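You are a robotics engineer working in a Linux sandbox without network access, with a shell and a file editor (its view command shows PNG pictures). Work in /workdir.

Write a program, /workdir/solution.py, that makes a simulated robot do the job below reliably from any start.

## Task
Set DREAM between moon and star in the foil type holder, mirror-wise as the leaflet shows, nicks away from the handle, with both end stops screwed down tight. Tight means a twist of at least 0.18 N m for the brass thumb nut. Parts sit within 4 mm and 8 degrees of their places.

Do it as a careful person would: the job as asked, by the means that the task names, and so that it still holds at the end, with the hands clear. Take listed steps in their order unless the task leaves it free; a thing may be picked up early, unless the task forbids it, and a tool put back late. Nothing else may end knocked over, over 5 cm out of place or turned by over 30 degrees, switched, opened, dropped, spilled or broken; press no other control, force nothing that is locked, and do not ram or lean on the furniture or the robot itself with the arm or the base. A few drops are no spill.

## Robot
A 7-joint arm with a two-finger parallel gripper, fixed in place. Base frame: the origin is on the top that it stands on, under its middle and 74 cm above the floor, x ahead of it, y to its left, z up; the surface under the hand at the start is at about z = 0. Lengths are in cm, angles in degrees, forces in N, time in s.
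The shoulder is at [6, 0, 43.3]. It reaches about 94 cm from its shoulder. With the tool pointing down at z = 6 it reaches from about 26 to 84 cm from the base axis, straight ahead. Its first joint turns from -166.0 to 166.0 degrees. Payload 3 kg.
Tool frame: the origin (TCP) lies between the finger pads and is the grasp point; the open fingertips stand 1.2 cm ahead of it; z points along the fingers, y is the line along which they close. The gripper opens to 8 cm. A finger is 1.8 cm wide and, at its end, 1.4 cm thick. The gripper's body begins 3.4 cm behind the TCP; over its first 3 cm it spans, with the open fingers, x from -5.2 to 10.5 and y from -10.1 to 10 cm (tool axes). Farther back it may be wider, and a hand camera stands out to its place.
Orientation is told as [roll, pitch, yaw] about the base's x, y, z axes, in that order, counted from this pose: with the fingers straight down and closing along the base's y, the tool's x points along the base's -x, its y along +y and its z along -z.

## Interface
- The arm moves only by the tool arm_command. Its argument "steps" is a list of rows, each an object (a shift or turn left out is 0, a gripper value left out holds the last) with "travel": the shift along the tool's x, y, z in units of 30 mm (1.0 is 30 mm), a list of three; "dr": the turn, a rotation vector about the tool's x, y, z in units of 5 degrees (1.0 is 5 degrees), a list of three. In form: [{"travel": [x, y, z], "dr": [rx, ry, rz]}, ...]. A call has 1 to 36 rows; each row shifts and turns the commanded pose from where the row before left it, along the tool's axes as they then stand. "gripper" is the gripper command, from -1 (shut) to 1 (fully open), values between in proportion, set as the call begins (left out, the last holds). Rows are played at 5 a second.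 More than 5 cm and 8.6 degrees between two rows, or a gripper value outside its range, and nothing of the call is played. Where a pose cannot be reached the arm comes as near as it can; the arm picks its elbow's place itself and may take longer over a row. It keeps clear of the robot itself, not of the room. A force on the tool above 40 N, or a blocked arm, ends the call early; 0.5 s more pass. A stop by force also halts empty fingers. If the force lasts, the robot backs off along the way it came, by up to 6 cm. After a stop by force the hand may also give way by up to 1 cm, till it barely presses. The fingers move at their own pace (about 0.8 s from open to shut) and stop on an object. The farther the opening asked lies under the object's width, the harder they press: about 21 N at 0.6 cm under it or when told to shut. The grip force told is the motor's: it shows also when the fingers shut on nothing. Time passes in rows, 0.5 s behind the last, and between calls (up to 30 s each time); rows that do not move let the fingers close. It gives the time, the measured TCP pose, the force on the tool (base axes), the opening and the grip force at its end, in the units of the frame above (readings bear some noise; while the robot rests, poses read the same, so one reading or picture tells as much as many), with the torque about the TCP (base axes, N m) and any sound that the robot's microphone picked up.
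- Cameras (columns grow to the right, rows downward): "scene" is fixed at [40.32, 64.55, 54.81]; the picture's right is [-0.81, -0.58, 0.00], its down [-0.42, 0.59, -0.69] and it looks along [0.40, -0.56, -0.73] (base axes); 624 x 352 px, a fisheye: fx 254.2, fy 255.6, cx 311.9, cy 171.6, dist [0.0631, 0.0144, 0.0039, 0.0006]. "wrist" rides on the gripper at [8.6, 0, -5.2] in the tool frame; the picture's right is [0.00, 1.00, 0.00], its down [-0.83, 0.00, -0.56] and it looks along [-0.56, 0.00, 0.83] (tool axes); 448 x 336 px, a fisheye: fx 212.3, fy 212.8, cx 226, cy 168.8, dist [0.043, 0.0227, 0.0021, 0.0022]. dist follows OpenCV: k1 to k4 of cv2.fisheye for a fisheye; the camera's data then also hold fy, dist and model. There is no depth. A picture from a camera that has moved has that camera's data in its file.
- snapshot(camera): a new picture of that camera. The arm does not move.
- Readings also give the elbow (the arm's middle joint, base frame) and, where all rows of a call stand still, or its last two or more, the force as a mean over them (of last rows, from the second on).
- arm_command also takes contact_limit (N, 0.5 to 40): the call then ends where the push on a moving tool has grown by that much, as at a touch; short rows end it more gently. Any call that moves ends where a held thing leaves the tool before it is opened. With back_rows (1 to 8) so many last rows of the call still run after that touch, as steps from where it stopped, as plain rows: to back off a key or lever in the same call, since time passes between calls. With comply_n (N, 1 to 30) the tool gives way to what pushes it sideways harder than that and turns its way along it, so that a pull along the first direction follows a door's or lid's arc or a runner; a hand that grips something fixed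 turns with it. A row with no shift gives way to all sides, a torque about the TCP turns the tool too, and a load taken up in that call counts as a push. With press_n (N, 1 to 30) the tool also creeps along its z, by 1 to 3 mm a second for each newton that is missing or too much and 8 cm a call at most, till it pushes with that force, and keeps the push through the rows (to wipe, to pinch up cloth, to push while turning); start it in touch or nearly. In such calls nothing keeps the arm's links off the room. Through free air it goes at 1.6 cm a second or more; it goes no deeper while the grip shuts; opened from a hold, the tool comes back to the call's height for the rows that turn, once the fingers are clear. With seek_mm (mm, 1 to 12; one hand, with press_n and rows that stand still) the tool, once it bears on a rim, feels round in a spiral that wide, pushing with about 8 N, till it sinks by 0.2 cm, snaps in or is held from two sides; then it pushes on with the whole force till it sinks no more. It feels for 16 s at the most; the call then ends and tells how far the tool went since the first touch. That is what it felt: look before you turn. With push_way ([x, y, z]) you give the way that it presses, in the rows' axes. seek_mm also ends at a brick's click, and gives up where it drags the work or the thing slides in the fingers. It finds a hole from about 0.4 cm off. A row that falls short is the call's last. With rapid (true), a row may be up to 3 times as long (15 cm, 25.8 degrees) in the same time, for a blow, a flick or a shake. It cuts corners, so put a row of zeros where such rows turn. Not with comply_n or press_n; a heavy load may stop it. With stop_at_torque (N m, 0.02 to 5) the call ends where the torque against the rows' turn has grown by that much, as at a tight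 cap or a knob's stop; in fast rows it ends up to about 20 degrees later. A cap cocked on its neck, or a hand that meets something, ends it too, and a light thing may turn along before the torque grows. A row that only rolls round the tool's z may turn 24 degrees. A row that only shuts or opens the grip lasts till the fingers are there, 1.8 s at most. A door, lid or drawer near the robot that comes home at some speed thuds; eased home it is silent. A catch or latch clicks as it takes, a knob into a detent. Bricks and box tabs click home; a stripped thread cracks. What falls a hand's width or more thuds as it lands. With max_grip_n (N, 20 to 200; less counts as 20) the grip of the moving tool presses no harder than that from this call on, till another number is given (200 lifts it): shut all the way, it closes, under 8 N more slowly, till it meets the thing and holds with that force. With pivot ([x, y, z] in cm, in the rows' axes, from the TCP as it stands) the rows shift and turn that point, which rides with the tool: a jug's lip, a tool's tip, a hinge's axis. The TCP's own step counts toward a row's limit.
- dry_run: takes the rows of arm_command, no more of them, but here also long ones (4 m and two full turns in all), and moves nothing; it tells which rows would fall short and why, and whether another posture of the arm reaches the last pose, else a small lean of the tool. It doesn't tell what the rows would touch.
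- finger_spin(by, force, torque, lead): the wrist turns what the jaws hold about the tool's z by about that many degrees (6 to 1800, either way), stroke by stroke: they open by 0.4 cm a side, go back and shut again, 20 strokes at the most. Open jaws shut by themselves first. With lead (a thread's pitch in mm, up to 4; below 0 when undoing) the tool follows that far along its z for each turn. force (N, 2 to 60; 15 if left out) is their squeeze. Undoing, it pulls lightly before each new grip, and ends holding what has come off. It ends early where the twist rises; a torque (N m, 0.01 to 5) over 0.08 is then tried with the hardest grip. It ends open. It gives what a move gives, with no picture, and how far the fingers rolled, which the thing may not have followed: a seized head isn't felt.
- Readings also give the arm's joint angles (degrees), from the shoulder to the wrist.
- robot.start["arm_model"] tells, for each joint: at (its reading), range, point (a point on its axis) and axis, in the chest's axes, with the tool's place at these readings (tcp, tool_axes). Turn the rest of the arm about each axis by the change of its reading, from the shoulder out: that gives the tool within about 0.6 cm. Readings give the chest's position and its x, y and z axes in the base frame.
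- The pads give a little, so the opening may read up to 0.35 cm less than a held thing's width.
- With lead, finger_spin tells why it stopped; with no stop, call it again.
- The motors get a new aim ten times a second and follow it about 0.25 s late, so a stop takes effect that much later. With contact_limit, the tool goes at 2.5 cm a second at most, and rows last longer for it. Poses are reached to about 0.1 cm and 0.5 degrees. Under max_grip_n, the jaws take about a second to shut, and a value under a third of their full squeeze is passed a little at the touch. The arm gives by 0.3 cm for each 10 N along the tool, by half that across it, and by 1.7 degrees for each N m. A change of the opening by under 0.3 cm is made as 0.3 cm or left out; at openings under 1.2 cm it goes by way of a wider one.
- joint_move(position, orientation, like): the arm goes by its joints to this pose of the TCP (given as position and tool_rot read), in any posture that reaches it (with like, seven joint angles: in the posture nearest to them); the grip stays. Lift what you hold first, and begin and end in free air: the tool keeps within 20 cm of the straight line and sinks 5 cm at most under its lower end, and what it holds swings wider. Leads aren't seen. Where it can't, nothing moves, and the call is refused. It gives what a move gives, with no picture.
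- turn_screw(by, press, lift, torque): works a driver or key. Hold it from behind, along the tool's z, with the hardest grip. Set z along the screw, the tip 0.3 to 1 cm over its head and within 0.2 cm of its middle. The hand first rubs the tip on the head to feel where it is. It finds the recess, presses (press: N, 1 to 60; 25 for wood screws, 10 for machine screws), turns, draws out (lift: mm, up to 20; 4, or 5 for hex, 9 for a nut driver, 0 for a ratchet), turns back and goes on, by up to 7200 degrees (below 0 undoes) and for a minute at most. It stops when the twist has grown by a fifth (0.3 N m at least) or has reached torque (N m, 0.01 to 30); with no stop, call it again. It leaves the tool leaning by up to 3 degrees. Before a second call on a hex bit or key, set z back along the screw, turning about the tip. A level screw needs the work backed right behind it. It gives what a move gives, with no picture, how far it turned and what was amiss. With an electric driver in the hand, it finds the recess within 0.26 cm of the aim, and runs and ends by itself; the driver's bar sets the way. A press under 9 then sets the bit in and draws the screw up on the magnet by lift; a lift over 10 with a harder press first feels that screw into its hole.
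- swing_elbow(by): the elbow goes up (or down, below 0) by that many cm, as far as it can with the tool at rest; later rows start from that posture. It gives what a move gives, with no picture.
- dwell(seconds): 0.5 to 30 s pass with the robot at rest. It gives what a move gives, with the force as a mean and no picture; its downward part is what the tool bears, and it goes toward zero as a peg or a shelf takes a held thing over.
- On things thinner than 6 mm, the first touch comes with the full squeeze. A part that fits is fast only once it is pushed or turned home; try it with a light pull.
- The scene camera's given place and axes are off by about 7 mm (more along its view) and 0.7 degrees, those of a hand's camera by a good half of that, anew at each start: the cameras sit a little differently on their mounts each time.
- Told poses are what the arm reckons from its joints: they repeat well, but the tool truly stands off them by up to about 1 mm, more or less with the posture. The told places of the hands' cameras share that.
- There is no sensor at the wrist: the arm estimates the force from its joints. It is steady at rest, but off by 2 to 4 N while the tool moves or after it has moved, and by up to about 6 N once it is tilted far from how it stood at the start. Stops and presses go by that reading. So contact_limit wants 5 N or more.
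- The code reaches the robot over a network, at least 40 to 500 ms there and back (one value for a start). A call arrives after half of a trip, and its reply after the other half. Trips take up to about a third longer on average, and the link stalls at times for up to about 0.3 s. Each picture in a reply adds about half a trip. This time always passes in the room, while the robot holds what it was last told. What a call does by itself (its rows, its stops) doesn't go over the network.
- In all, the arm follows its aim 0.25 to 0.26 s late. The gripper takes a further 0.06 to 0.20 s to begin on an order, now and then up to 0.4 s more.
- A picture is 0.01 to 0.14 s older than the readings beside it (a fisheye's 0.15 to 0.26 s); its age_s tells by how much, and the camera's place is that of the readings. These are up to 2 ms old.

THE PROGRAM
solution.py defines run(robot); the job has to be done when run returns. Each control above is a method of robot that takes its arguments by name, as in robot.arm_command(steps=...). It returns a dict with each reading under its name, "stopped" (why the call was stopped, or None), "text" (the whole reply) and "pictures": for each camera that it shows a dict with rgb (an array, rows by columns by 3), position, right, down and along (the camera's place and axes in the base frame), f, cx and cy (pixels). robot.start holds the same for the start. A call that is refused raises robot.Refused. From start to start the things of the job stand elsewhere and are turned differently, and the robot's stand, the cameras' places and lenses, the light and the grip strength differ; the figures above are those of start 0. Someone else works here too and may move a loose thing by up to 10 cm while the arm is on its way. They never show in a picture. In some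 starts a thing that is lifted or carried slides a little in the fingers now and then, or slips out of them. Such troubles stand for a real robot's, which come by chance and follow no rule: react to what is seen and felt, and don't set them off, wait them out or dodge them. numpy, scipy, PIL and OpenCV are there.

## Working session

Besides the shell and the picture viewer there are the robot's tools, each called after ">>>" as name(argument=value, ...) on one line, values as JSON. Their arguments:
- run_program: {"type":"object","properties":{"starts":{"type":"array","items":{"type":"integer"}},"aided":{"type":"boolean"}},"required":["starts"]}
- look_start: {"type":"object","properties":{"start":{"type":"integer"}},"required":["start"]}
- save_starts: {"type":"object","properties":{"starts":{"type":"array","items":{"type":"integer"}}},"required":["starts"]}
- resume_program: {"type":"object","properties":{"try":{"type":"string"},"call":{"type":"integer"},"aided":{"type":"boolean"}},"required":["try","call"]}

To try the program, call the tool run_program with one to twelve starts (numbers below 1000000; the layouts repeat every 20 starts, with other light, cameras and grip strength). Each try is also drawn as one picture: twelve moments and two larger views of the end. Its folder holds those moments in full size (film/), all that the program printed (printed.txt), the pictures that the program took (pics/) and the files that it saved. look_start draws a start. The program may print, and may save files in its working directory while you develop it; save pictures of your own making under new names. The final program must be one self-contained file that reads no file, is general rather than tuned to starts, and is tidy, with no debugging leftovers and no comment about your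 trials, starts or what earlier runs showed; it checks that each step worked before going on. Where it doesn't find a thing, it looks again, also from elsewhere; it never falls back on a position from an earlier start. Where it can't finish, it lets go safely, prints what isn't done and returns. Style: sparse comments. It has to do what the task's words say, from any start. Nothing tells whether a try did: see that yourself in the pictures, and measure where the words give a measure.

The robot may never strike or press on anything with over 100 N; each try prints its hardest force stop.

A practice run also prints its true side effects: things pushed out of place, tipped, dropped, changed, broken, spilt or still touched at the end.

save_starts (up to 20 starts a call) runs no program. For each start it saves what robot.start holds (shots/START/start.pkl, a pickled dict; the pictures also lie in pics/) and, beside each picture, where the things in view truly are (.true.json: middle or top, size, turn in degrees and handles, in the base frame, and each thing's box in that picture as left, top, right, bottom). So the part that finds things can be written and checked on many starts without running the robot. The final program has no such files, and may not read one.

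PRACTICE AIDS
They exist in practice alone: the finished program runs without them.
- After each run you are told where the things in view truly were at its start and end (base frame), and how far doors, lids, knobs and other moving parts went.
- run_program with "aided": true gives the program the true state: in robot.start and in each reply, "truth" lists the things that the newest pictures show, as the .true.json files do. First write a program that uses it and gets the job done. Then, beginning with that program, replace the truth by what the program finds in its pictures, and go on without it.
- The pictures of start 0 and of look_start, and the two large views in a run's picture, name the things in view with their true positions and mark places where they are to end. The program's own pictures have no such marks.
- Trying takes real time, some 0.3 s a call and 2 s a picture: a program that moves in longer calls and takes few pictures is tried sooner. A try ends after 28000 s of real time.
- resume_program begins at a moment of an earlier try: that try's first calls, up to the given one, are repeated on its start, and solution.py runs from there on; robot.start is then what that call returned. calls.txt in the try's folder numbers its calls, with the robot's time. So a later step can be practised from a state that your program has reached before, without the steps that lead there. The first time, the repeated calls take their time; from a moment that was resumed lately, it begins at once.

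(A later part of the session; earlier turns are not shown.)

```bash
cd /workdir && wc -l src/*.py && cat src/g_job.py
```

```text
  165 src/a_geom.py
  289 src/b_view.py
  119 src/c_kit.py
  159 src/d_arm.py
   35 src/dev.py
  375 src/e_scene.py
  119 src/f_plan.py
  685 src/g_job.py
   51 src/x_collect.py
   27 src/x_nut.py
 2024 total
# ---------------------------------------------------------------- looking with the hand camera

SHOWN = np.array([0.5, 0.5, 0.1, 0.1, 0.1, 5])


class Looker:
    def __init__(self, robot):
        self.robot, self.arm, self.scene = robot, Arm(robot), Scene()
        self.held = self.grasp = None
        self.missed = []

    def room(self, *without):
        beyond = [box((-150, 150), (12, 80), (0, 30)).moved(t.T) for t in self.scene.all("leaflet")]
        return STAND + [TABLE] + beyond + self.scene.solids(self.held, *without)

    def snap(self):
        picture = self.robot.snapshot(camera="wrist")["pictures"]["wrist"]
        view = View(picture, self.arm.T, self.arm.opening, self.scene.lens)
        view.scene = {t: t.solids for t in self.scene.things if t is not self.held}
        if self.held:
            view.load = self.held.solids_at(view.tool @ inv(self.grasp.T))
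        if self.scene.holder:
            self.scene.mark_odd(view)
        return view

    def go(self, T, onward=()):
        load = apply(inv(self.grasp.T), self.held.shape.skin) if self.held else None
        return self.arm.travel(T, self.room(), load, onward)

    def look_at(self, target, distance, earlier=(), slope=15):
        solids, tries = self.room(), 0
        screens = STAND + [s for t in self.scene.all("leaflet") for s in t.solids]
        for T in viewpoints(target, distance, self.arm.T, earlier, slope):
            eye = (T @ MOUNT)[:3, 3]
            if tries < 6 and not any(s.hides(eye, target[None], 0.8)[0] for s in screens) \
                    and clearance(apply(T, np.vstack([HAND_POINTS, finger_points(8)])), solids) > 1.8:
                if self.go(T):
                    return self.snap()
                tries += 1
        return None

    def two_looks(self, target, distance):
        views = []
        for _ in range(2):
            view = self.look_at(target, distance, views)
            views += [view] if view else []
        return views

    def pair_of_views(self):
        """A view from here and, where there is room, one from straight above the point under the fingers."""
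        here, views = self.arm.aim, [self.snap()]
        for back in (7, 4):
            aside = shifted(here, -back * unit(here[:3, 0] * (1, 1, 0)) + Z * 0.5)
            if hand_room(aside, self.arm.opening, self.room()) > 0.6 and self.arm.can_follow([aside]):
                self.arm.move(aside, rest=2)
                views.append(self.snap())
                self.arm.move(here)
                break
        return views

    def survey(self):
        arm = self.arm
        if not self.held:
            arm.grip(8)
        if not self.scene.things:
            arm.move(shifted(arm.T, Z * max(38 - arm.T[2, 3], 0)))
        solids = self.room() if self.scene.things else STAND + [box((-200, 200), (-200, 200), (0, 30))]
        inner = [(b, 34, 38, roll, 0) for b, roll in ((0, 0), (30, 0), (60, 0), (90, 0), (112, -25))]
        outer = [(b, 55, 35, 0, 18) for b in (105, 75, 45, 25, 8)]
        views = []
        for *state, lean in inner + outer:
            if arm.travel(from_polar(np.r_[state, 0, 0]) @ pose(R=turn(Y * lean)), solids):
                views.append(self.snap())
        if not views:
            raise Trouble("the arm cannot look round")
        self.scene.take_in(views)

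    def look_round(self, place):
        if views := self.two_looks(np.r_[place[:2], 1.0], 28):
            self.scene.take_in(views)

    def inspect(self, part):
        earlier = [v for v in part.views if norm(v.eye - part.place) < 27]
        view = self.look_at(part.place, 14 if earlier else 17, earlier, 42 if earlier else 18)
        part.looks += 1 if view else 3
        for other in self.scene.things[:] if view else []:
            if norm(view.eye - other.place) < 27 and view.sees(other.place[None] + Z)[0]:
                other.views.append(view)
                if other.kind in ("brass", "black"):
                    self.scene.identify(other)

    def inspect_all(self):
        while unknown := [p for p in self.scene.all("brass", "black") if p.looks < 5]:
            bearing = polar(self.arm.T)[0]
            self.inspect(min(unknown, key=lambda p: abs(polar(p.T)[0] - bearing)))

    def get_bearings(self):
        scene = self.scene
        if not scene.holder:
            self.survey()
        if not scene.holder:
            raise Trouble("the holder is not to be seen")
        for board in scene.all("board"):
            P = apply(board.T, lattice(10, 10, 2).reshape(-1, 3) + Z * 2)
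            steep = [v.sees(P) & (unit(v.eye - P)[:, 2] > 0.65) for v in board.views]
            if np.any(steep, 0).mean() < 0.8:
                self.look_round(board.place)
        self.inspect_all()
        scene.holder.views += self.two_looks(scene.holder.place, 19)
        known = [t for t in scene.things if t.kind not in ("brass", "black", "leaflet")]
        for view in {v for t in known for v in t.views}:
            view.scene = {t: t.solids for t in scene.things}
        adjust(scene.lens, known)
        LOG('mount', offset(scene.lens.fix, np.eye(4)), self.arm.reply['time_s'])  #D
        for t in scene.things: LOG('  thing', t.kind, t.T)  #D

    def find(self, kind, near):
        """The loose part of that kind that lies nearest; looks round first if one has gone missing or none is known."""
        scene = self.scene
        searches = [lambda place=place: self.look_round(place) for place in self.missed] or [lambda: None]
        searches += [self.survey] + [lambda t=t: self.look_round(t.place) for t in scene.all("holder", "board")]
        self.missed = []
        for search in searches:
            search()
            self.inspect_all()
            loose = [p for p in scene.all(kind) if p.seat is None]
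            if loose:
                return min(loose, key=lambda p: norm(p.place - near))
        raise Trouble(f"the {kind} is not to be found")

    def lose(self, part, why):
        if part in self.scene.things:
            self.scene.things.remove(part)
        self.missed = [part.place, *self.missed[:1]]
        return Trouble(f"the {part.kind} {why}")

    def measure_holder(self, views):
        """Measures the holder as the arm sees it in its present posture; False if it is not where it was."""
        scene, holder = self.scene, self.scene.holder
        level = flat(*holder.place[:2], 0, heading(holder.T[:3, 0]))
        T, found = fit(holder.shape, holder.T, views, SHOWN, (8, 5, 3, 2, 2), scene.solids(holder, self.held), level)
        LOG('  holder', found, offset(T, holder.T), T)  #D
        if found < 0.35 or apart(T, holder.T)[0] > 0.7:
            return False
        scene.put(holder, T)
        return True

    def view_holder(self):
        """Two fresh views of the holder, which is searched for if it has moved."""
        for search in (lambda: None, lambda: self.look_round(self.scene.holder.place), self.survey):
            search()
            views = self.two_looks(self.scene.holder.place + Z * FLOOR, 19)
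            if self.measure_holder(views):
                return views
        raise Trouble("the holder is not to be found")


# ---------------------------------------------------------------- taking up and setting down

class Handler(Looker):
    def __init__(self, robot):
        super().__init__(robot)
        self.misread = np.eye(4)

    def fits_seat(self, part, grasp, seat):
        """Whether the part can be put on its seat with this grasp."""
        if seat is None or grasp.skew or grasp.down[2] > -0.5 or abs(grasp.lean) > (0 if part.kind == "nut" else 28):
            return False
        if part.kind == "nut":
            return grasp.T[2, 3] < 1.4 and angle(grasp.T[:3, 2], -Z) < 6
        tool = self.scene.holder.T @ seat @ grasp.T
        neighbours = [s for p in self.scene.parts if p.seat is not None for s in p.solids]
        return (abs(grasp.closing[1]) > 0.5 and strain(tool) < 0.8
                and all(hand_room(shifted(tool, Z * up), grasp.width + 0.8, self.room(part)) > 0.17 for up in (0, 2, 4))
                and clearance(apply(tool, finger_points(grasp.width - 0.4)), neighbours) > -0.05)

    def plans(self, part, seat, *without):
        """Grasps with their opening and way in; those that bring the part nearest to its seat come first."""
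        solids, options = self.room(part, *without), []
        for grasp in grasps(part):
            tool = part.T @ grasp.T
            room = hand_room(tool, grasp.width + 0.8, solids) if strain(tool) < 1 else 0
            for rest, release in itertools.islice(rests(part.kind, grasp), int(room > 0.1)):
                direct = self.fits_seat(part, grasp, seat)
                cost = grasp.cost + strain(tool) + effort(self.arm.T, tool) / 3 + 12 * max(0.3 - room, 0)
                if direct and part.kind == "stop":
                    cost -= 0.7 * grasp.T[0, 0]
                grasp.gains = direct or rest[2, 2] > part.T[2, 2] + 0.5
                options.append((cost + 4 * (not direct) + 9 * (1 - rest[2, 2]) + apart(pose(R=rest), release)[1] / 8, grasp))
        for _, grasp in sorted(options, key=lambda o: o[0]):
            way = way_in(part, part.T, grasp, solids, 0.25) or way_in(part, part.T, grasp, solids, 0.1)
            if way:
                yield grasp, *way

    def take(self, part, seat=None):
        arm = self.arm
        for grasp, opening, way in itertools.islice(self.plans(part, seat), 14):
            tool = part.T @ grasp.T
            if self.go(shifted(tool, way * HOVER), [tool]):
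                break
        else:
            if seat is not None:
                self.clear_round(part)
            raise Trouble(f"the {part.kind} is out of the hand's reach")
        LOG('take', part.kind, part.T, 'close', grasp.closing, 'lean', grasp.lean, grasp.T[:3, 3], opening)  #D
        arm.grip(opening)
        before = part.T
        views = self.pair_of_views() if self.fits_seat(part, grasp, seat) else [self.snap()]
        if not self.scene.confirm(part, views, SHOWN * (1, 1, len(views) - 0.7, 1, 1, 1)):
            raise self.lose(part, "is no longer where it was")
        if part.kind == "nut":
            part.T = part.T @ flat(0, 0, 0, heading(part.T[:3, :3].T @ before[:3, 0]))
        tool = part.T @ grasp.T
        if apart(before, part.T)[0] > 0.8 or hand_room(tool, opening, self.room(part)) < -0.1:
            raise Trouble(f"the {part.kind} has shifted")
        if not arm.follow([shifted(tool, way * 3), tool], contact_limit=9):
            arm.move(shifted(tool, way * HOVER))
            raise self.lose(part, "could not be reached")
        arm.grip(0, rest=2)
        at = inv(part.T) @ arm.T
        grasp.T = pose(at[:3, 3] + grasp.closing * (grasp.closing @ (grasp.T - at)[:3, 3]), grasp.T[:3, :3])
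< truncated lines 263-401 >
... line are packed to their stops; the R gets the slack."""
    ends = [flat(0, 0, 0, yaw) for yaw in (0, 180)]
    steps = [("stop", end @ flat(STUD_X - HOLE_X, 0, PLATE_TOP + 1.3)) for end in ends]
    steps += [("nut", end @ flat(STUD_X, 0, PLATE_TOP + FOOT + 1.05)) for end in ends[::-1]]
    middle = 0.0
    for side, kinds in ((-1, LINE[:4]), (1, LINE[:4:-1])):
        edge = LINE_END
        for kind in kinds:
            edge -= FACES[kind][0] + 0.03
            steps.append((kind, flat(side * (edge + FACES[kind][0] / 2), 0, FLOOR + 1)))
        middle += side * edge / 2
    return steps + [("R", flat(middle, 0, FLOOR + 1))]


class Job(Handler):
    def __init__(self, robot):
        super().__init__(robot)
        self.steps = leaflet_steps()
        self.fitted = {}
        self.dragged = np.eye(4)

    # ---- the holder's place

    def move_holder(self, goals):
        """Slides the holder to the first of the goals that it has a free way to."""
        holder, loose = self.scene.holder, self.movable()
        rim = holder.shape.skin[::9]
        fixed = [s for s in self.room(holder, *loose, *self.fitted.values()) if s is not TABLE]
        need = min(1.0, clearance(apply(holder.T, rim), fixed) - 0.2)
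        for goal in goals:
            stations = [between(holder.T, goal, share) for share in np.linspace(1, 0.1, 7)]
            if all(clearance(apply(H, rim), fixed, 1.0) >= need for H in stations):
                for part in loose:
                    if any(clearance(apply(H, rim), part.solids, 1.0) < 0.7 for H in stations):
                        self.take(part)
                        self.set_down(taken=[s for H in stations for s in holder.solids_at(H)])
                before = holder.T
                try:
                    if self.drag_holder(goal):
                        return
                finally:
                    self.dragged = self.dragged @ inv(before) @ holder.T
        raise Trouble("the holder cannot be slid to where the hand has room")

    def working_places(self):
        holder = self.scene.holder
        solids = self.room(holder, *self.scene.parts)
        rim, loose = holder.shape.skin[::9], [s for p in self.movable() for s in p.solids]
        moves = itertools.product(np.arange(-15, 15.1, 1.5), np.arange(-15, 15.1, 1.5), range(-40, 41, 10))
        goals = [holder.T @ flat(x, y, 0, yaw) for x, y, yaw in moves]

        def cost(H):
            far, wide = apart(holder.T, H)
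            behind = max(heading(p - SHOULDER) for p in apply(H, [X * STUD_X, X * -STUD_X])) - 100
            return far + wide / 4 + max(behind, 0) / 3 + 4 * (clearance(apply(H, rim), loose, 1.0) < 0.7)

        return (H for H in sorted(goals, key=cost) if workable(H, solids, 0.8))

    def make_room(self):
        """Slides the holder away from the robot's stand where that leaves the hand no room."""
        holder = self.scene.holder
        for _ in range(3):
            if workable(holder.T, self.room(holder, *self.scene.parts)):
                return
            self.move_holder(self.working_places())

    def put_holder_back(self):
        holder = self.scene.holder
        for _ in range(3):
            if (np.array(apart(self.dragged, np.eye(4))) < (2, 8)).all():
                return
            home = holder.T @ inv(self.dragged)
            self.move_holder([between(holder.T, home, share) for share in (1, 0.9, 0.8, 0.7, 0.6, 0.5)])

    # ---- fitting the parts

    def bring_over(self, seat):
        """Carries the held part over its seat and measures both there; gives the views, or None if the grasp will not do."""
        tool = self.scene.holder.T @ seat @ self.grasp.T
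        if not self.go(shifted(tool, Z * 3.8), [tool]):
            return None
        views = self.pair_of_views()
        self.require_hold()
        if not self.measure_holder(views):
            self.view_holder()
            raise Trouble("the holder has moved")
        return views if self.check_hold(views[-1]) and self.fits_seat(self.held, self.grasp, seat) else None

    def require_hold(self):
        if self.arm.opening < 1.0 or self.arm.dropped:
            raise Trouble(f"the {self.held.kind} slipped out of the fingers")

    def lower(self, seat, height, trials):
        """Lowers the held part from a height to its seat, trying shifts in turn where it is held up."""
        arm, H = self.arm, self.scene.holder.T
        for x, y in trials:
            tool = H @ shifted(seat, (x, y, 0.05)) @ self.grasp.T
            over = shifted(tool, Z * height)
            arm.move(over, rest=1)
            arm.settle(over)
            arm.move(shifted(arm.aim, Z * -height), step=0.25, contact_limit=6)
            self.require_hold()
            if arm.T[2, 3] < tool[2, 3] + 0.3:
                return True
            LOG('BLOCKED', x, y, offset(arm.T, tool))  #D
            arm.move(shifted(arm.aim, Z * (over[2, 3] + 0.3 - arm.aim[2, 3])), rest=2)
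            self.require_hold()
            if not self.check_hold(self.snap()):
                break
        arm.move(shifted(arm.aim, Z * 1.5))
        return False

    def set_stop(self, part, seat):
        if not (self.bring_over(seat) and self.lower(seat, STUD_TOP - PLATE_TOP + 0.3, ROUND_STUD)):
            return False
        self.let_go()
        return True

    def set_type(self, part, seat):
        arm, scene = self.arm, self.scene
        if not (views := self.bring_over(seat)):
            return False
        x, half = seat[0, 3], FACES[part.kind][0] / 2
        low, high, beside = -LINE_END + half, LINE_END - half, []
        for other in [p for p in self.fitted.values() if p.kind in FACES]:
            if abs(other.seat[0, 3] - x) < 3:
                beside.append(other)
                if scene.confirm(other, views, SHOWN):
                    other.seat = inv(scene.holder.T) @ other.T
            at, reach = other.seat[0, 3], half + FACES[other.kind][0] / 2
            low, high = (max(low, at + reach), high) if at < x else (low, min(high, at - reach))
        play = min(0.6, (high - low) / 2)
        entry = min(max(x, low + play), high - play)
        LOG('  slot', low, high, entry)  #D
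        trials = [(0, 0), (0.15, 0), (-0.15, 0), (0, 0.2), (0, -0.2), (0.3, 0), (-0.3, 0)]
        if not self.lower(shifted(seat, X * (entry - x)), 2.6, trials):
            for other in beside if play < 0.1 else []:
                self.unseat(other)
            return False
        if play > 0.3:
            arm.move(shifted(arm.aim, scene.holder.T[:3, 0] * (x - entry)), step=0.12, contact_limit=6)
        self.require_hold()
        self.let_go()
        return True

    def stroke(self, axis, span, pace, **options):
        """Turns the hand with the thread about a stud; gives whether the twist stopped it."""
        start = inv(axis) @ self.arm.aim
        turns = np.linspace(0, span, int(np.ceil(abs(span) / pace)) + 1)[1:]
        self.arm.follow([axis @ flat(0, 0, -a / 360 * PITCH, -a) @ start for a in turns], **options)
        return "torque" in (self.arm.stopped or "")

    def set_nut(self, part, seat):
        arm, holder = self.arm, self.scene.holder
        low, high = roll_range(apply(holder.T @ seat, Z * 0.75), self.room())
        seat = seat @ flat(0, 0, 0, polar(holder.T @ seat @ self.grasp.T)[3] - (3 * low + high) / 4)
        if not (self.bring_over(seat) and self.lower(shifted(seat, Z * (THREAD - 0.1)), 1.1, ROUND_STUD)):
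            return False
        self.stroke(pose((arm.aim @ inv(self.grasp.T))[:3, 3]), 0.7 * (high - low), 7.5, stop_at_torque=TIGHT)
        part.T, self.held = arm.T @ inv(self.grasp.T), None
        self.screw_down(part, seat)
        return True

    def nut_height(self, part, axis):
        """How far above its seat the nut is seen on the stud; None if it is not there."""
        view = self.snap()
        part.T, found = max((fit(part.shape, shifted(axis, Z * z), [view], (0.04, 0.04, 0.3, 0.5, 0.5, 1), (4, 3, 2))
                             for z in np.arange(0, 1.7, 0.2)), key=lambda result: result[1])
        LOG('  nut', found, offset(part.T, axis))  #D
        return part.place[2] - axis[2, 3] if found > 0.4 else None

    def screw_down(self, part, seat):
        """Runs a nut down its stud stroke by stroke, until it is seen on its seat and slow strokes meet the full twist."""
        arm = self.arm
        axis = pose((self.scene.holder.T @ seat)[:3, 3])
        low, high = roll_range(apply(axis, Z * 0.75), self.room(part))
        state = polar(axis @ pose(R=TOOL_DOWN))
        stops, tight = 0, False

        def upright(z, roll):
            return from_polar(np.r_[state[:2], z, roll, 0, 0])

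        for _ in range(int(2 * 360 * THREAD / PITCH / max(high - low, 60)) + 16):
            arm.grip(3.5)
            z, roll = polar(arm.aim)[2:4]
            start = max(low, min(roll, high - 60)) if stops else low
            arm.follow([upright(z, r) for r in np.linspace(roll, start, int(abs(roll - start) / 7.9) + 2)[1:]], rest=2)
            arm.drop_offset()
            height = self.nut_height(part, axis)
            tight = height is not None and height < 0.3 and stops > 2
            if tight or height is None:
                break
            arm.move(upright(axis[2, 3] + max(height, 0) + 0.8, start))
            arm.grip(0)
            twist = min(TIGHT, 0.0095 * arm.reply["grip_force"])
            if stops > 2:
                self.stroke(axis, low - start, 7.5)
                stops = 0
            elif stops:
                stops = stops + 1 if self.stroke(axis, min(45, high - start), 2, stop_at_torque=twist) else 0
            else:
                stops = int(self.stroke(axis, high - start, 7.5, stop_at_torque=0.85 * twist))
        arm.grip(3.5)
        arm.move(shifted(arm.aim, Z * HOVER), step=1.5, rest=2)
        if not tight:
            raise self.lose(part, "is not tight on its stud")

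    def go_on_screwing(self, part, seat):
        arm, holder = self.arm, self.scene.holder
        place = apply(holder.T @ seat, Z * 0.75)
        tool = from_polar(np.r_[polar(pose(place, TOOL_DOWN))[:2], part.place[2] + 0.8, np.mean(roll_range(place, self.room(part))), 0, 0])
        if not (self.go(shifted(tool, Z * HOVER), [tool]) and self.measure_holder(self.pair_of_views())):
            raise self.lose(part, "is out of the hand's reach")
        arm.grip(3.5)
        arm.move(tool, contact_limit=9)
        self.screw_down(part, seat)

    def unseat(self, part):
        part.seat = None
        self.fitted = {step: p for step, p in self.fitted.items() if p is not part}

    def sits(self, part, seat, views, within):
        """Whether the views show the part on its seat; a part that they do not show is forgotten."""
        if not self.scene.confirm(part, views, SHOWN):
            self.lose(part, "is not on its seat")
            return False
        error = offset(inv(self.scene.holder.T) @ part.T, seat)
        LOG('SITS', part.kind, error, self.arm.reply['time_s'])  #D
        return norm(error[:2]) < within and abs(error[2]) < 0.3 and (part.kind == "nut" or norm(error[3:]) < 6)

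    def fit_part(self, step):
        kind, seat = self.steps[step]
        if not self.held:
            self.make_room()
        part = self.held or self.find(kind, (self.scene.holder.T @ seat)[:3, 3])
        above = offset(part.T, self.scene.holder.T @ seat)[:3]
        if not self.held and kind == "nut" and norm(above[:2]) < 0.5 and above[2] < THREAD + 0.3:
            self.go_on_screwing(part, seat)
        else:
            if not self.held:
                self.take(part, seat)
            setter = {"stop": self.set_stop, "nut": self.set_nut}.get(kind, self.set_type)
            if not (self.fits_seat(part, self.grasp, seat) and setter(part, seat)):
                return self.set_down(seat)
        views = self.pair_of_views()
        if not self.measure_holder(views):
            views = self.view_holder()
        part.T = self.scene.holder.T @ seat
        if self.sits(part, seat, views, 0.38):
            part.seat = inv(self.scene.holder.T) @ part.T
            self.fitted[step] = part

    def check_line(self):
        views = self.view_holder()
        for step, part in list(self.fitted.items()):
            if part.kind in FACES and not self.sits(part, self.steps[step][1], views, 0.35):
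                self.unseat(part)
        return not self.left()

    def left(self):
        return [step for step in range(len(self.steps)) if step not in self.fitted]

    def recover(self):
        """After a failed step: gives up a part that is no longer in the fingers."""
        arm = self.arm
        if self.held:
            arm.follow([], rest=3)
            if arm.dropped or arm.opening < 1.0:
                part, self.held = self.held, None
                part.T = arm.T
                self.lose(part, "slipped out")
                arm.grip(3.6)
                arm.move(shifted(arm.T, Z * max(10 - arm.T[2, 3], 0)), step=1.5)

    def persist(self, action, tries, done=None):
        """Repeats an action until it goes through, or until done() where that is given."""
        reason = "it did not work"
        for _ in range(tries):
            try:
                action()
                if done is None or done():
                    return
            except (Trouble, self.robot.Refused) as trouble:
                LOG('TROUBLE', trouble)  #D
                reason = trouble
                self.recover()
        raise Trouble(reason)

    def work(self):
        self.persist(self.get_bearings, 4)
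        for _ in range(3 * len(self.steps)):
            if self.left():
                step = self.left()[0]
                self.persist(lambda: self.fit_part(step), 12, lambda: self.left()[:1] != [step] and not self.held)
                continue
            self.persist(self.check_line, 3)
            if not self.left():
                before = self.scene.holder.T
                self.persist(self.put_holder_back, 3)
                if self.scene.holder.T is before:
                    return
        raise Trouble("the type does not stay in its places")

    def withdraw(self):
        """Sets down whatever is still in the fingers and lifts the hand clear."""
        arm = self.arm
        if self.held:
            try:
                self.set_down()
            except (Trouble, self.robot.Refused):
                self.recover()
        if self.held:
            arm.move(shifted(arm.T, Z * -arm.T[2, 3]), step=1.0, contact_limit=7)
            self.let_go()
        arm.move(shifted(arm.T, Z * max(16 - arm.T[2, 3], 0)), contact_limit=15)


def run(robot):
    robot = Spy(robot)  #D
    job = Job(robot)
    try:
        job.work()
    except Trouble as trouble:
        left = ", ".join(job.steps[step][0] for step in job.left()) or "the last check and the holder's return"
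        print(f"Not done: {left} ({trouble}).")
    job.withdraw()
```

```bash
cd /workdir && sed -n 215,405p src/g_job.py
```

```text
            raise Trouble(f"the {part.kind} has shifted")
        if not arm.follow([shifted(tool, way * 3), tool], contact_limit=9):
            arm.move(shifted(tool, way * HOVER))
            raise self.lose(part, "could not be reached")
        arm.grip(0, rest=2)
        at = inv(part.T) @ arm.T
        grasp.T = pose(at[:3, 3] + grasp.closing * (grasp.closing @ (grasp.T - at)[:3, 3]), grasp.T[:3, :3])
        if not (1.4 if grasp.skew else grasp.width - 0.5) < arm.opening < grasp.width + 0.3:
            arm.grip(opening)
            arm.move(shifted(tool, way * HOVER))
            raise self.lose(part, "is not between the fingers")
        self.held, self.grasp, self.misread = part, grasp, np.eye(4)
        LOG('  grip', arm.opening, arm.reply['grip_force'])  #D
        seen = self.seen_grasp(self.snap())
        if seen is not None and (np.array(apart(seen, grasp.T)) < (0.45, 4)).all():
            self.misread = grasp.T @ inv(seen)
        if not arm.follow([shifted(arm.aim, Z * 0.25), shifted(tool, way * HOVER)], step=1.5):
            raise Trouble(f"the {part.kind} did not come up")

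    def clear_round(self, part):
        """Sets aside a neighbour that is still to be fitted and keeps the hand from the part."""
        for other in sorted(self.movable(), key=lambda p: norm(p.place - part.place)):
            if other is not part and norm(other.place - part.place) < 12 and next(self.plans(other, None), None) \
                    and next(self.plans(part, None, other), None):
                self.take(other)
                return self.set_down()

    def movable(self):
        return [p for p in self.scene.all(*LINE, "nut", "stop") if p.seat is None]

    def seen_grasp(self, view):
        """The grasp as the view shows it, or None if the part is not to be made out."""
        frame = np.kron(np.eye(2), view.tool[:3, :3])
        prior = frame / np.square((0.6, 0.05, 0.6, 1, 12, 20 if self.grasp.skew else 1)) @ frame.T
        before, view = view.tool @ inv(self.grasp.T), copy.copy(view)
        view.load = []
        T, found = max((fit(self.held.shape, before, [view], prior, reach) for reach in ((4, 3, 2, 2), (14, 10, 7, 4, 3, 2))),
                       key=lambda result: result[1])
        LOG('  hold', found, offset(inv(view.tool) @ T @ inv(self.misread), inv(self.grasp.T)))  #D
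        return self.misread @ inv(T) @ view.tool if found > 0.35 else None

    def check_hold(self, view):
        """Takes note of any slide of the part in the fingers; False if it cannot be measured."""
        seen = self.seen_grasp(view)
        if seen is not None and (np.array(apart(inv(seen), inv(self.grasp.T))) > (0.1, 1.5)).any():
            self.grasp.T = seen
        return seen is not None

    def let_go(self, way=Z, play=0.9):
        arm, part = self.arm, self.held
        part.T = arm.T @ inv(self.grasp.T)
        arm.grip(min(self.grasp.width + play, 8))
        self.held = None
        arm.move(shifted(arm.aim, way * HOVER), step=1.5, rest=2)

    def free_spots(self, taken=()):
        """Roomy places on the bench, inside the ring of things that are known to stand on it."""
        holder = self.scene.holder
        P = apply(holder.T, lattice(36, 26, 2).reshape(-1, 3)) * (1, 1, 0)
        standing = np.vstack([STAND[1].surface(20)] + [apply(t.T, t.shape.skin) for t in self.scene.things])
        ring = cv2.convexHull(np.float32(standing[standing[:, 2] < 1, :2]))
        inside = np.array([cv2.pointPolygonTest(ring, (x, y), True) for x, y, _ in P])
        room = np.min([s.distance(P + Z * z) for s in [*self.room(), *taken] if s is not TABLE for z in (0.5, 8)], 0)
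        radius = norm((P - SHOULDER)[:, :2], axis=1)
        merit = (np.minimum(room, 12) + np.minimum(inside, 5) - 0.15 * norm(P - holder.place, axis=1)
                 - 0.5 * np.maximum(np.abs(radius - 47) - 9, 0))
        merit[(room < 5) | (inside < 2)] = -np.inf
        for _ in range(3):
            if np.isfinite(merit.max()):
                spot = P[merit.argmax()]
                merit[norm(P - spot, axis=1) < 9] = -np.inf
                yield spot

    def landings(self, part, grasp, seat, taken):
        """Ways to set a grasped part on the bench: its pose at the release and at rest, the opening and the way out."""
        solids, options, idle = self.room(part), [], []
        for (rest, release), (rank, spot), yaw in itertools.product(
                rests(part.kind, grasp), enumerate(self.free_spots(taken)), range(0, 360, 20)):
            T = flat(*spot, yaw) @ release
            tool = T @ grasp.T
            cost = 9 * (1 - rest[2, 2]) + rank + effort(self.arm.T, tool) + 2 * strain(tool) + abs(polar(tool)[4]) / 40
            options.append((cost, T, resting(part.kind, *spot[:2], turn(Z * yaw) @ rest, 0)))
        for _, T, lying in sorted(options, key=lambda o: o[0]):
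            if way := way_in(part, T, grasp, solids, 0.1):
                onward = itertools.islice(self.plans(Thing(part.kind, lying), seat, part), 1)
                if seat is None or len(idle) > 15 or any(plan[0].gains for plan in onward):
                    yield T, lying, *way
                else:
                    idle.append((T, lying, *way))
        yield from idle

    def set_down(self, seat=None, taken=()):
        """Puts the held part on a free spot, as upright as the grasp allows, to take it anew."""
        arm, part, grasp = self.arm, self.held, self.grasp
        for T, lying, opening, way in itertools.islice(self.landings(part, grasp, seat, taken), 10):
            if self.go(shifted(T @ grasp.T, way * HOVER), [T @ grasp.T]):
                break
        else:
            raise Trouble(f"there is no place to set the {part.kind} down")
        LOG('set down', T)  #D
        tool = T @ grasp.T
        self.check_hold(self.snap())
        T = tool @ inv(grasp.T)
        tool = resting(part.kind, *T[:2, 3], T[:3, :3], 0.03) @ grasp.T
        arm.move(shifted(tool, way * 1.5))
        arm.move(tool, step=0.3, contact_limit=7)
        self.let_go(way, opening - grasp.width)
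        part.T, part.slack = pose(np.r_[part.place[:2], lying[2, 3]], lying[:3, :3]), FLAT
        if grasp.skew or not self.scene.confirm(part, [self.snap()], FLAT):
            self.lose(part, "has to be looked at anew")

    def drag_holder(self, goal):
        """Slides the holder over the bench, held by its block beside the handle."""
        arm, holder = self.arm, self.scene.holder
        holds = [flat(x, 0, 2.7, yaw) @ pose(R=TOOL_DOWN) for x in (2.2, -2.2, 4.5, -4.5) for yaw in (0, 180)]
        for hold in sorted(holds, key=lambda G: abs(G[0, 3]) + effort(arm.T, holder.T @ G)):
            path = [between(holder.T, goal, share) @ hold for share in np.linspace(0, 1, 6)]
            if all(hand_room(T, 6.2, self.room(holder)) > 0.3 and strain(T) < 0.9 for T in path) \
                    and self.go(shifted(path[0], Z * HOVER), path):
                break
        else:
            return False
        LOG('drag', holder.T, goal)  #D
        arm.grip(6.2)
        if self.measure_holder([self.snap()]) and arm.move(shifted(holder.T @ hold, Z * HOVER)) \
                and arm.move(holder.T @ hold, contact_limit=9):
            arm.grip(0)
            if abs(arm.opening - 5) < 0.5:
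                level = arm.T[2, 3]
                arm.follow([shifted(arm.aim, Z * 1.1)] * 4 + [shifted(T, Z * 1.1) for T in path[1:]], step=0.25, twist=1.5)
                arm.move(shifted(arm.aim, Z * (level - arm.T[2, 3] + 0.03 * min(arm.force[2], 0))), step=0.2)
                H = arm.T @ inv(hold)
                self.scene.put(holder, flat(*H[:2, 3], 0, heading(H[:3, 0])))
            arm.grip(6.2)
        arm.move(shifted(arm.aim, Z * (HOVER + 1)), step=1.5)
        self.view_holder()
        return True


# ---------------------------------------------------------------- the job

TIGHT = 0.33


def leaflet_steps():
    """Kinds and seats in the leaflet's order. Both ends of the line are packed to their stops; the R gets the slack."""
    ends = [flat(0, 0, 0, yaw) for yaw in (0, 180)]
    steps = [("stop", end @ flat(STUD_X - HOLE_X, 0, PLATE_TOP + 1.3)) for end in ends]
    steps += [("nut", end @ flat(STUD_X, 0, PLATE_TOP + FOOT + 1.05)) for end in ends[::-1]]
    middle = 0.0
    for side, kinds in ((-1, LINE[:4]), (1, LINE[:4:-1])):
        edge = LINE_END
        for kind in kinds:
            edge -= FACES[kind][0] + 0.03
            steps.append((kind, flat(side * (edge + FACES[kind][0] / 2), 0, FLOOR + 1)))
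        middle += side * edge / 2
    return steps + [("R", flat(middle, 0, FLOOR + 1))]


class Job(Handler):
    def __init__(self, robot):
        super().__init__(robot)
        self.steps = leaflet_steps()
        self.fitted = {}
        self.dragged = np.eye(4)

    # ---- the holder's place

    def move_holder(self, goals):
        """Slides the holder to the first of the goals that it has a free way to."""
        holder, loose = self.scene.holder, self.movable()
        rim = holder.shape.skin[::9]
        fixed = [s for s in self.room(holder, *loose, *self.fitted.values()) if s is not TABLE]
        need = min(1.0, clearance(apply(holder.T, rim), fixed) - 0.2)
        for goal in goals:
            stations = [between(holder.T, goal, share) for share in np.linspace(1, 0.1, 7)]
            if all(clearance(apply(H, rim), fixed, 1.0) >= need for H in stations):
                for part in loose:
                    if any(clearance(apply(H, rim), part.solids, 1.0) < 0.7 for H in stations):
                        self.take(part)
                        self.set_down(taken=[s for H in stations for s in holder.solids_at(H)])
                before = holder.T
                try:
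                    if self.drag_holder(goal):
                        return
                finally:
                    self.dragged = self.dragged @ inv(before) @ holder.T
        raise Trouble("the holder cannot be slid to where the hand has room")

    def working_places(self):
        holder = self.scene.holder
```

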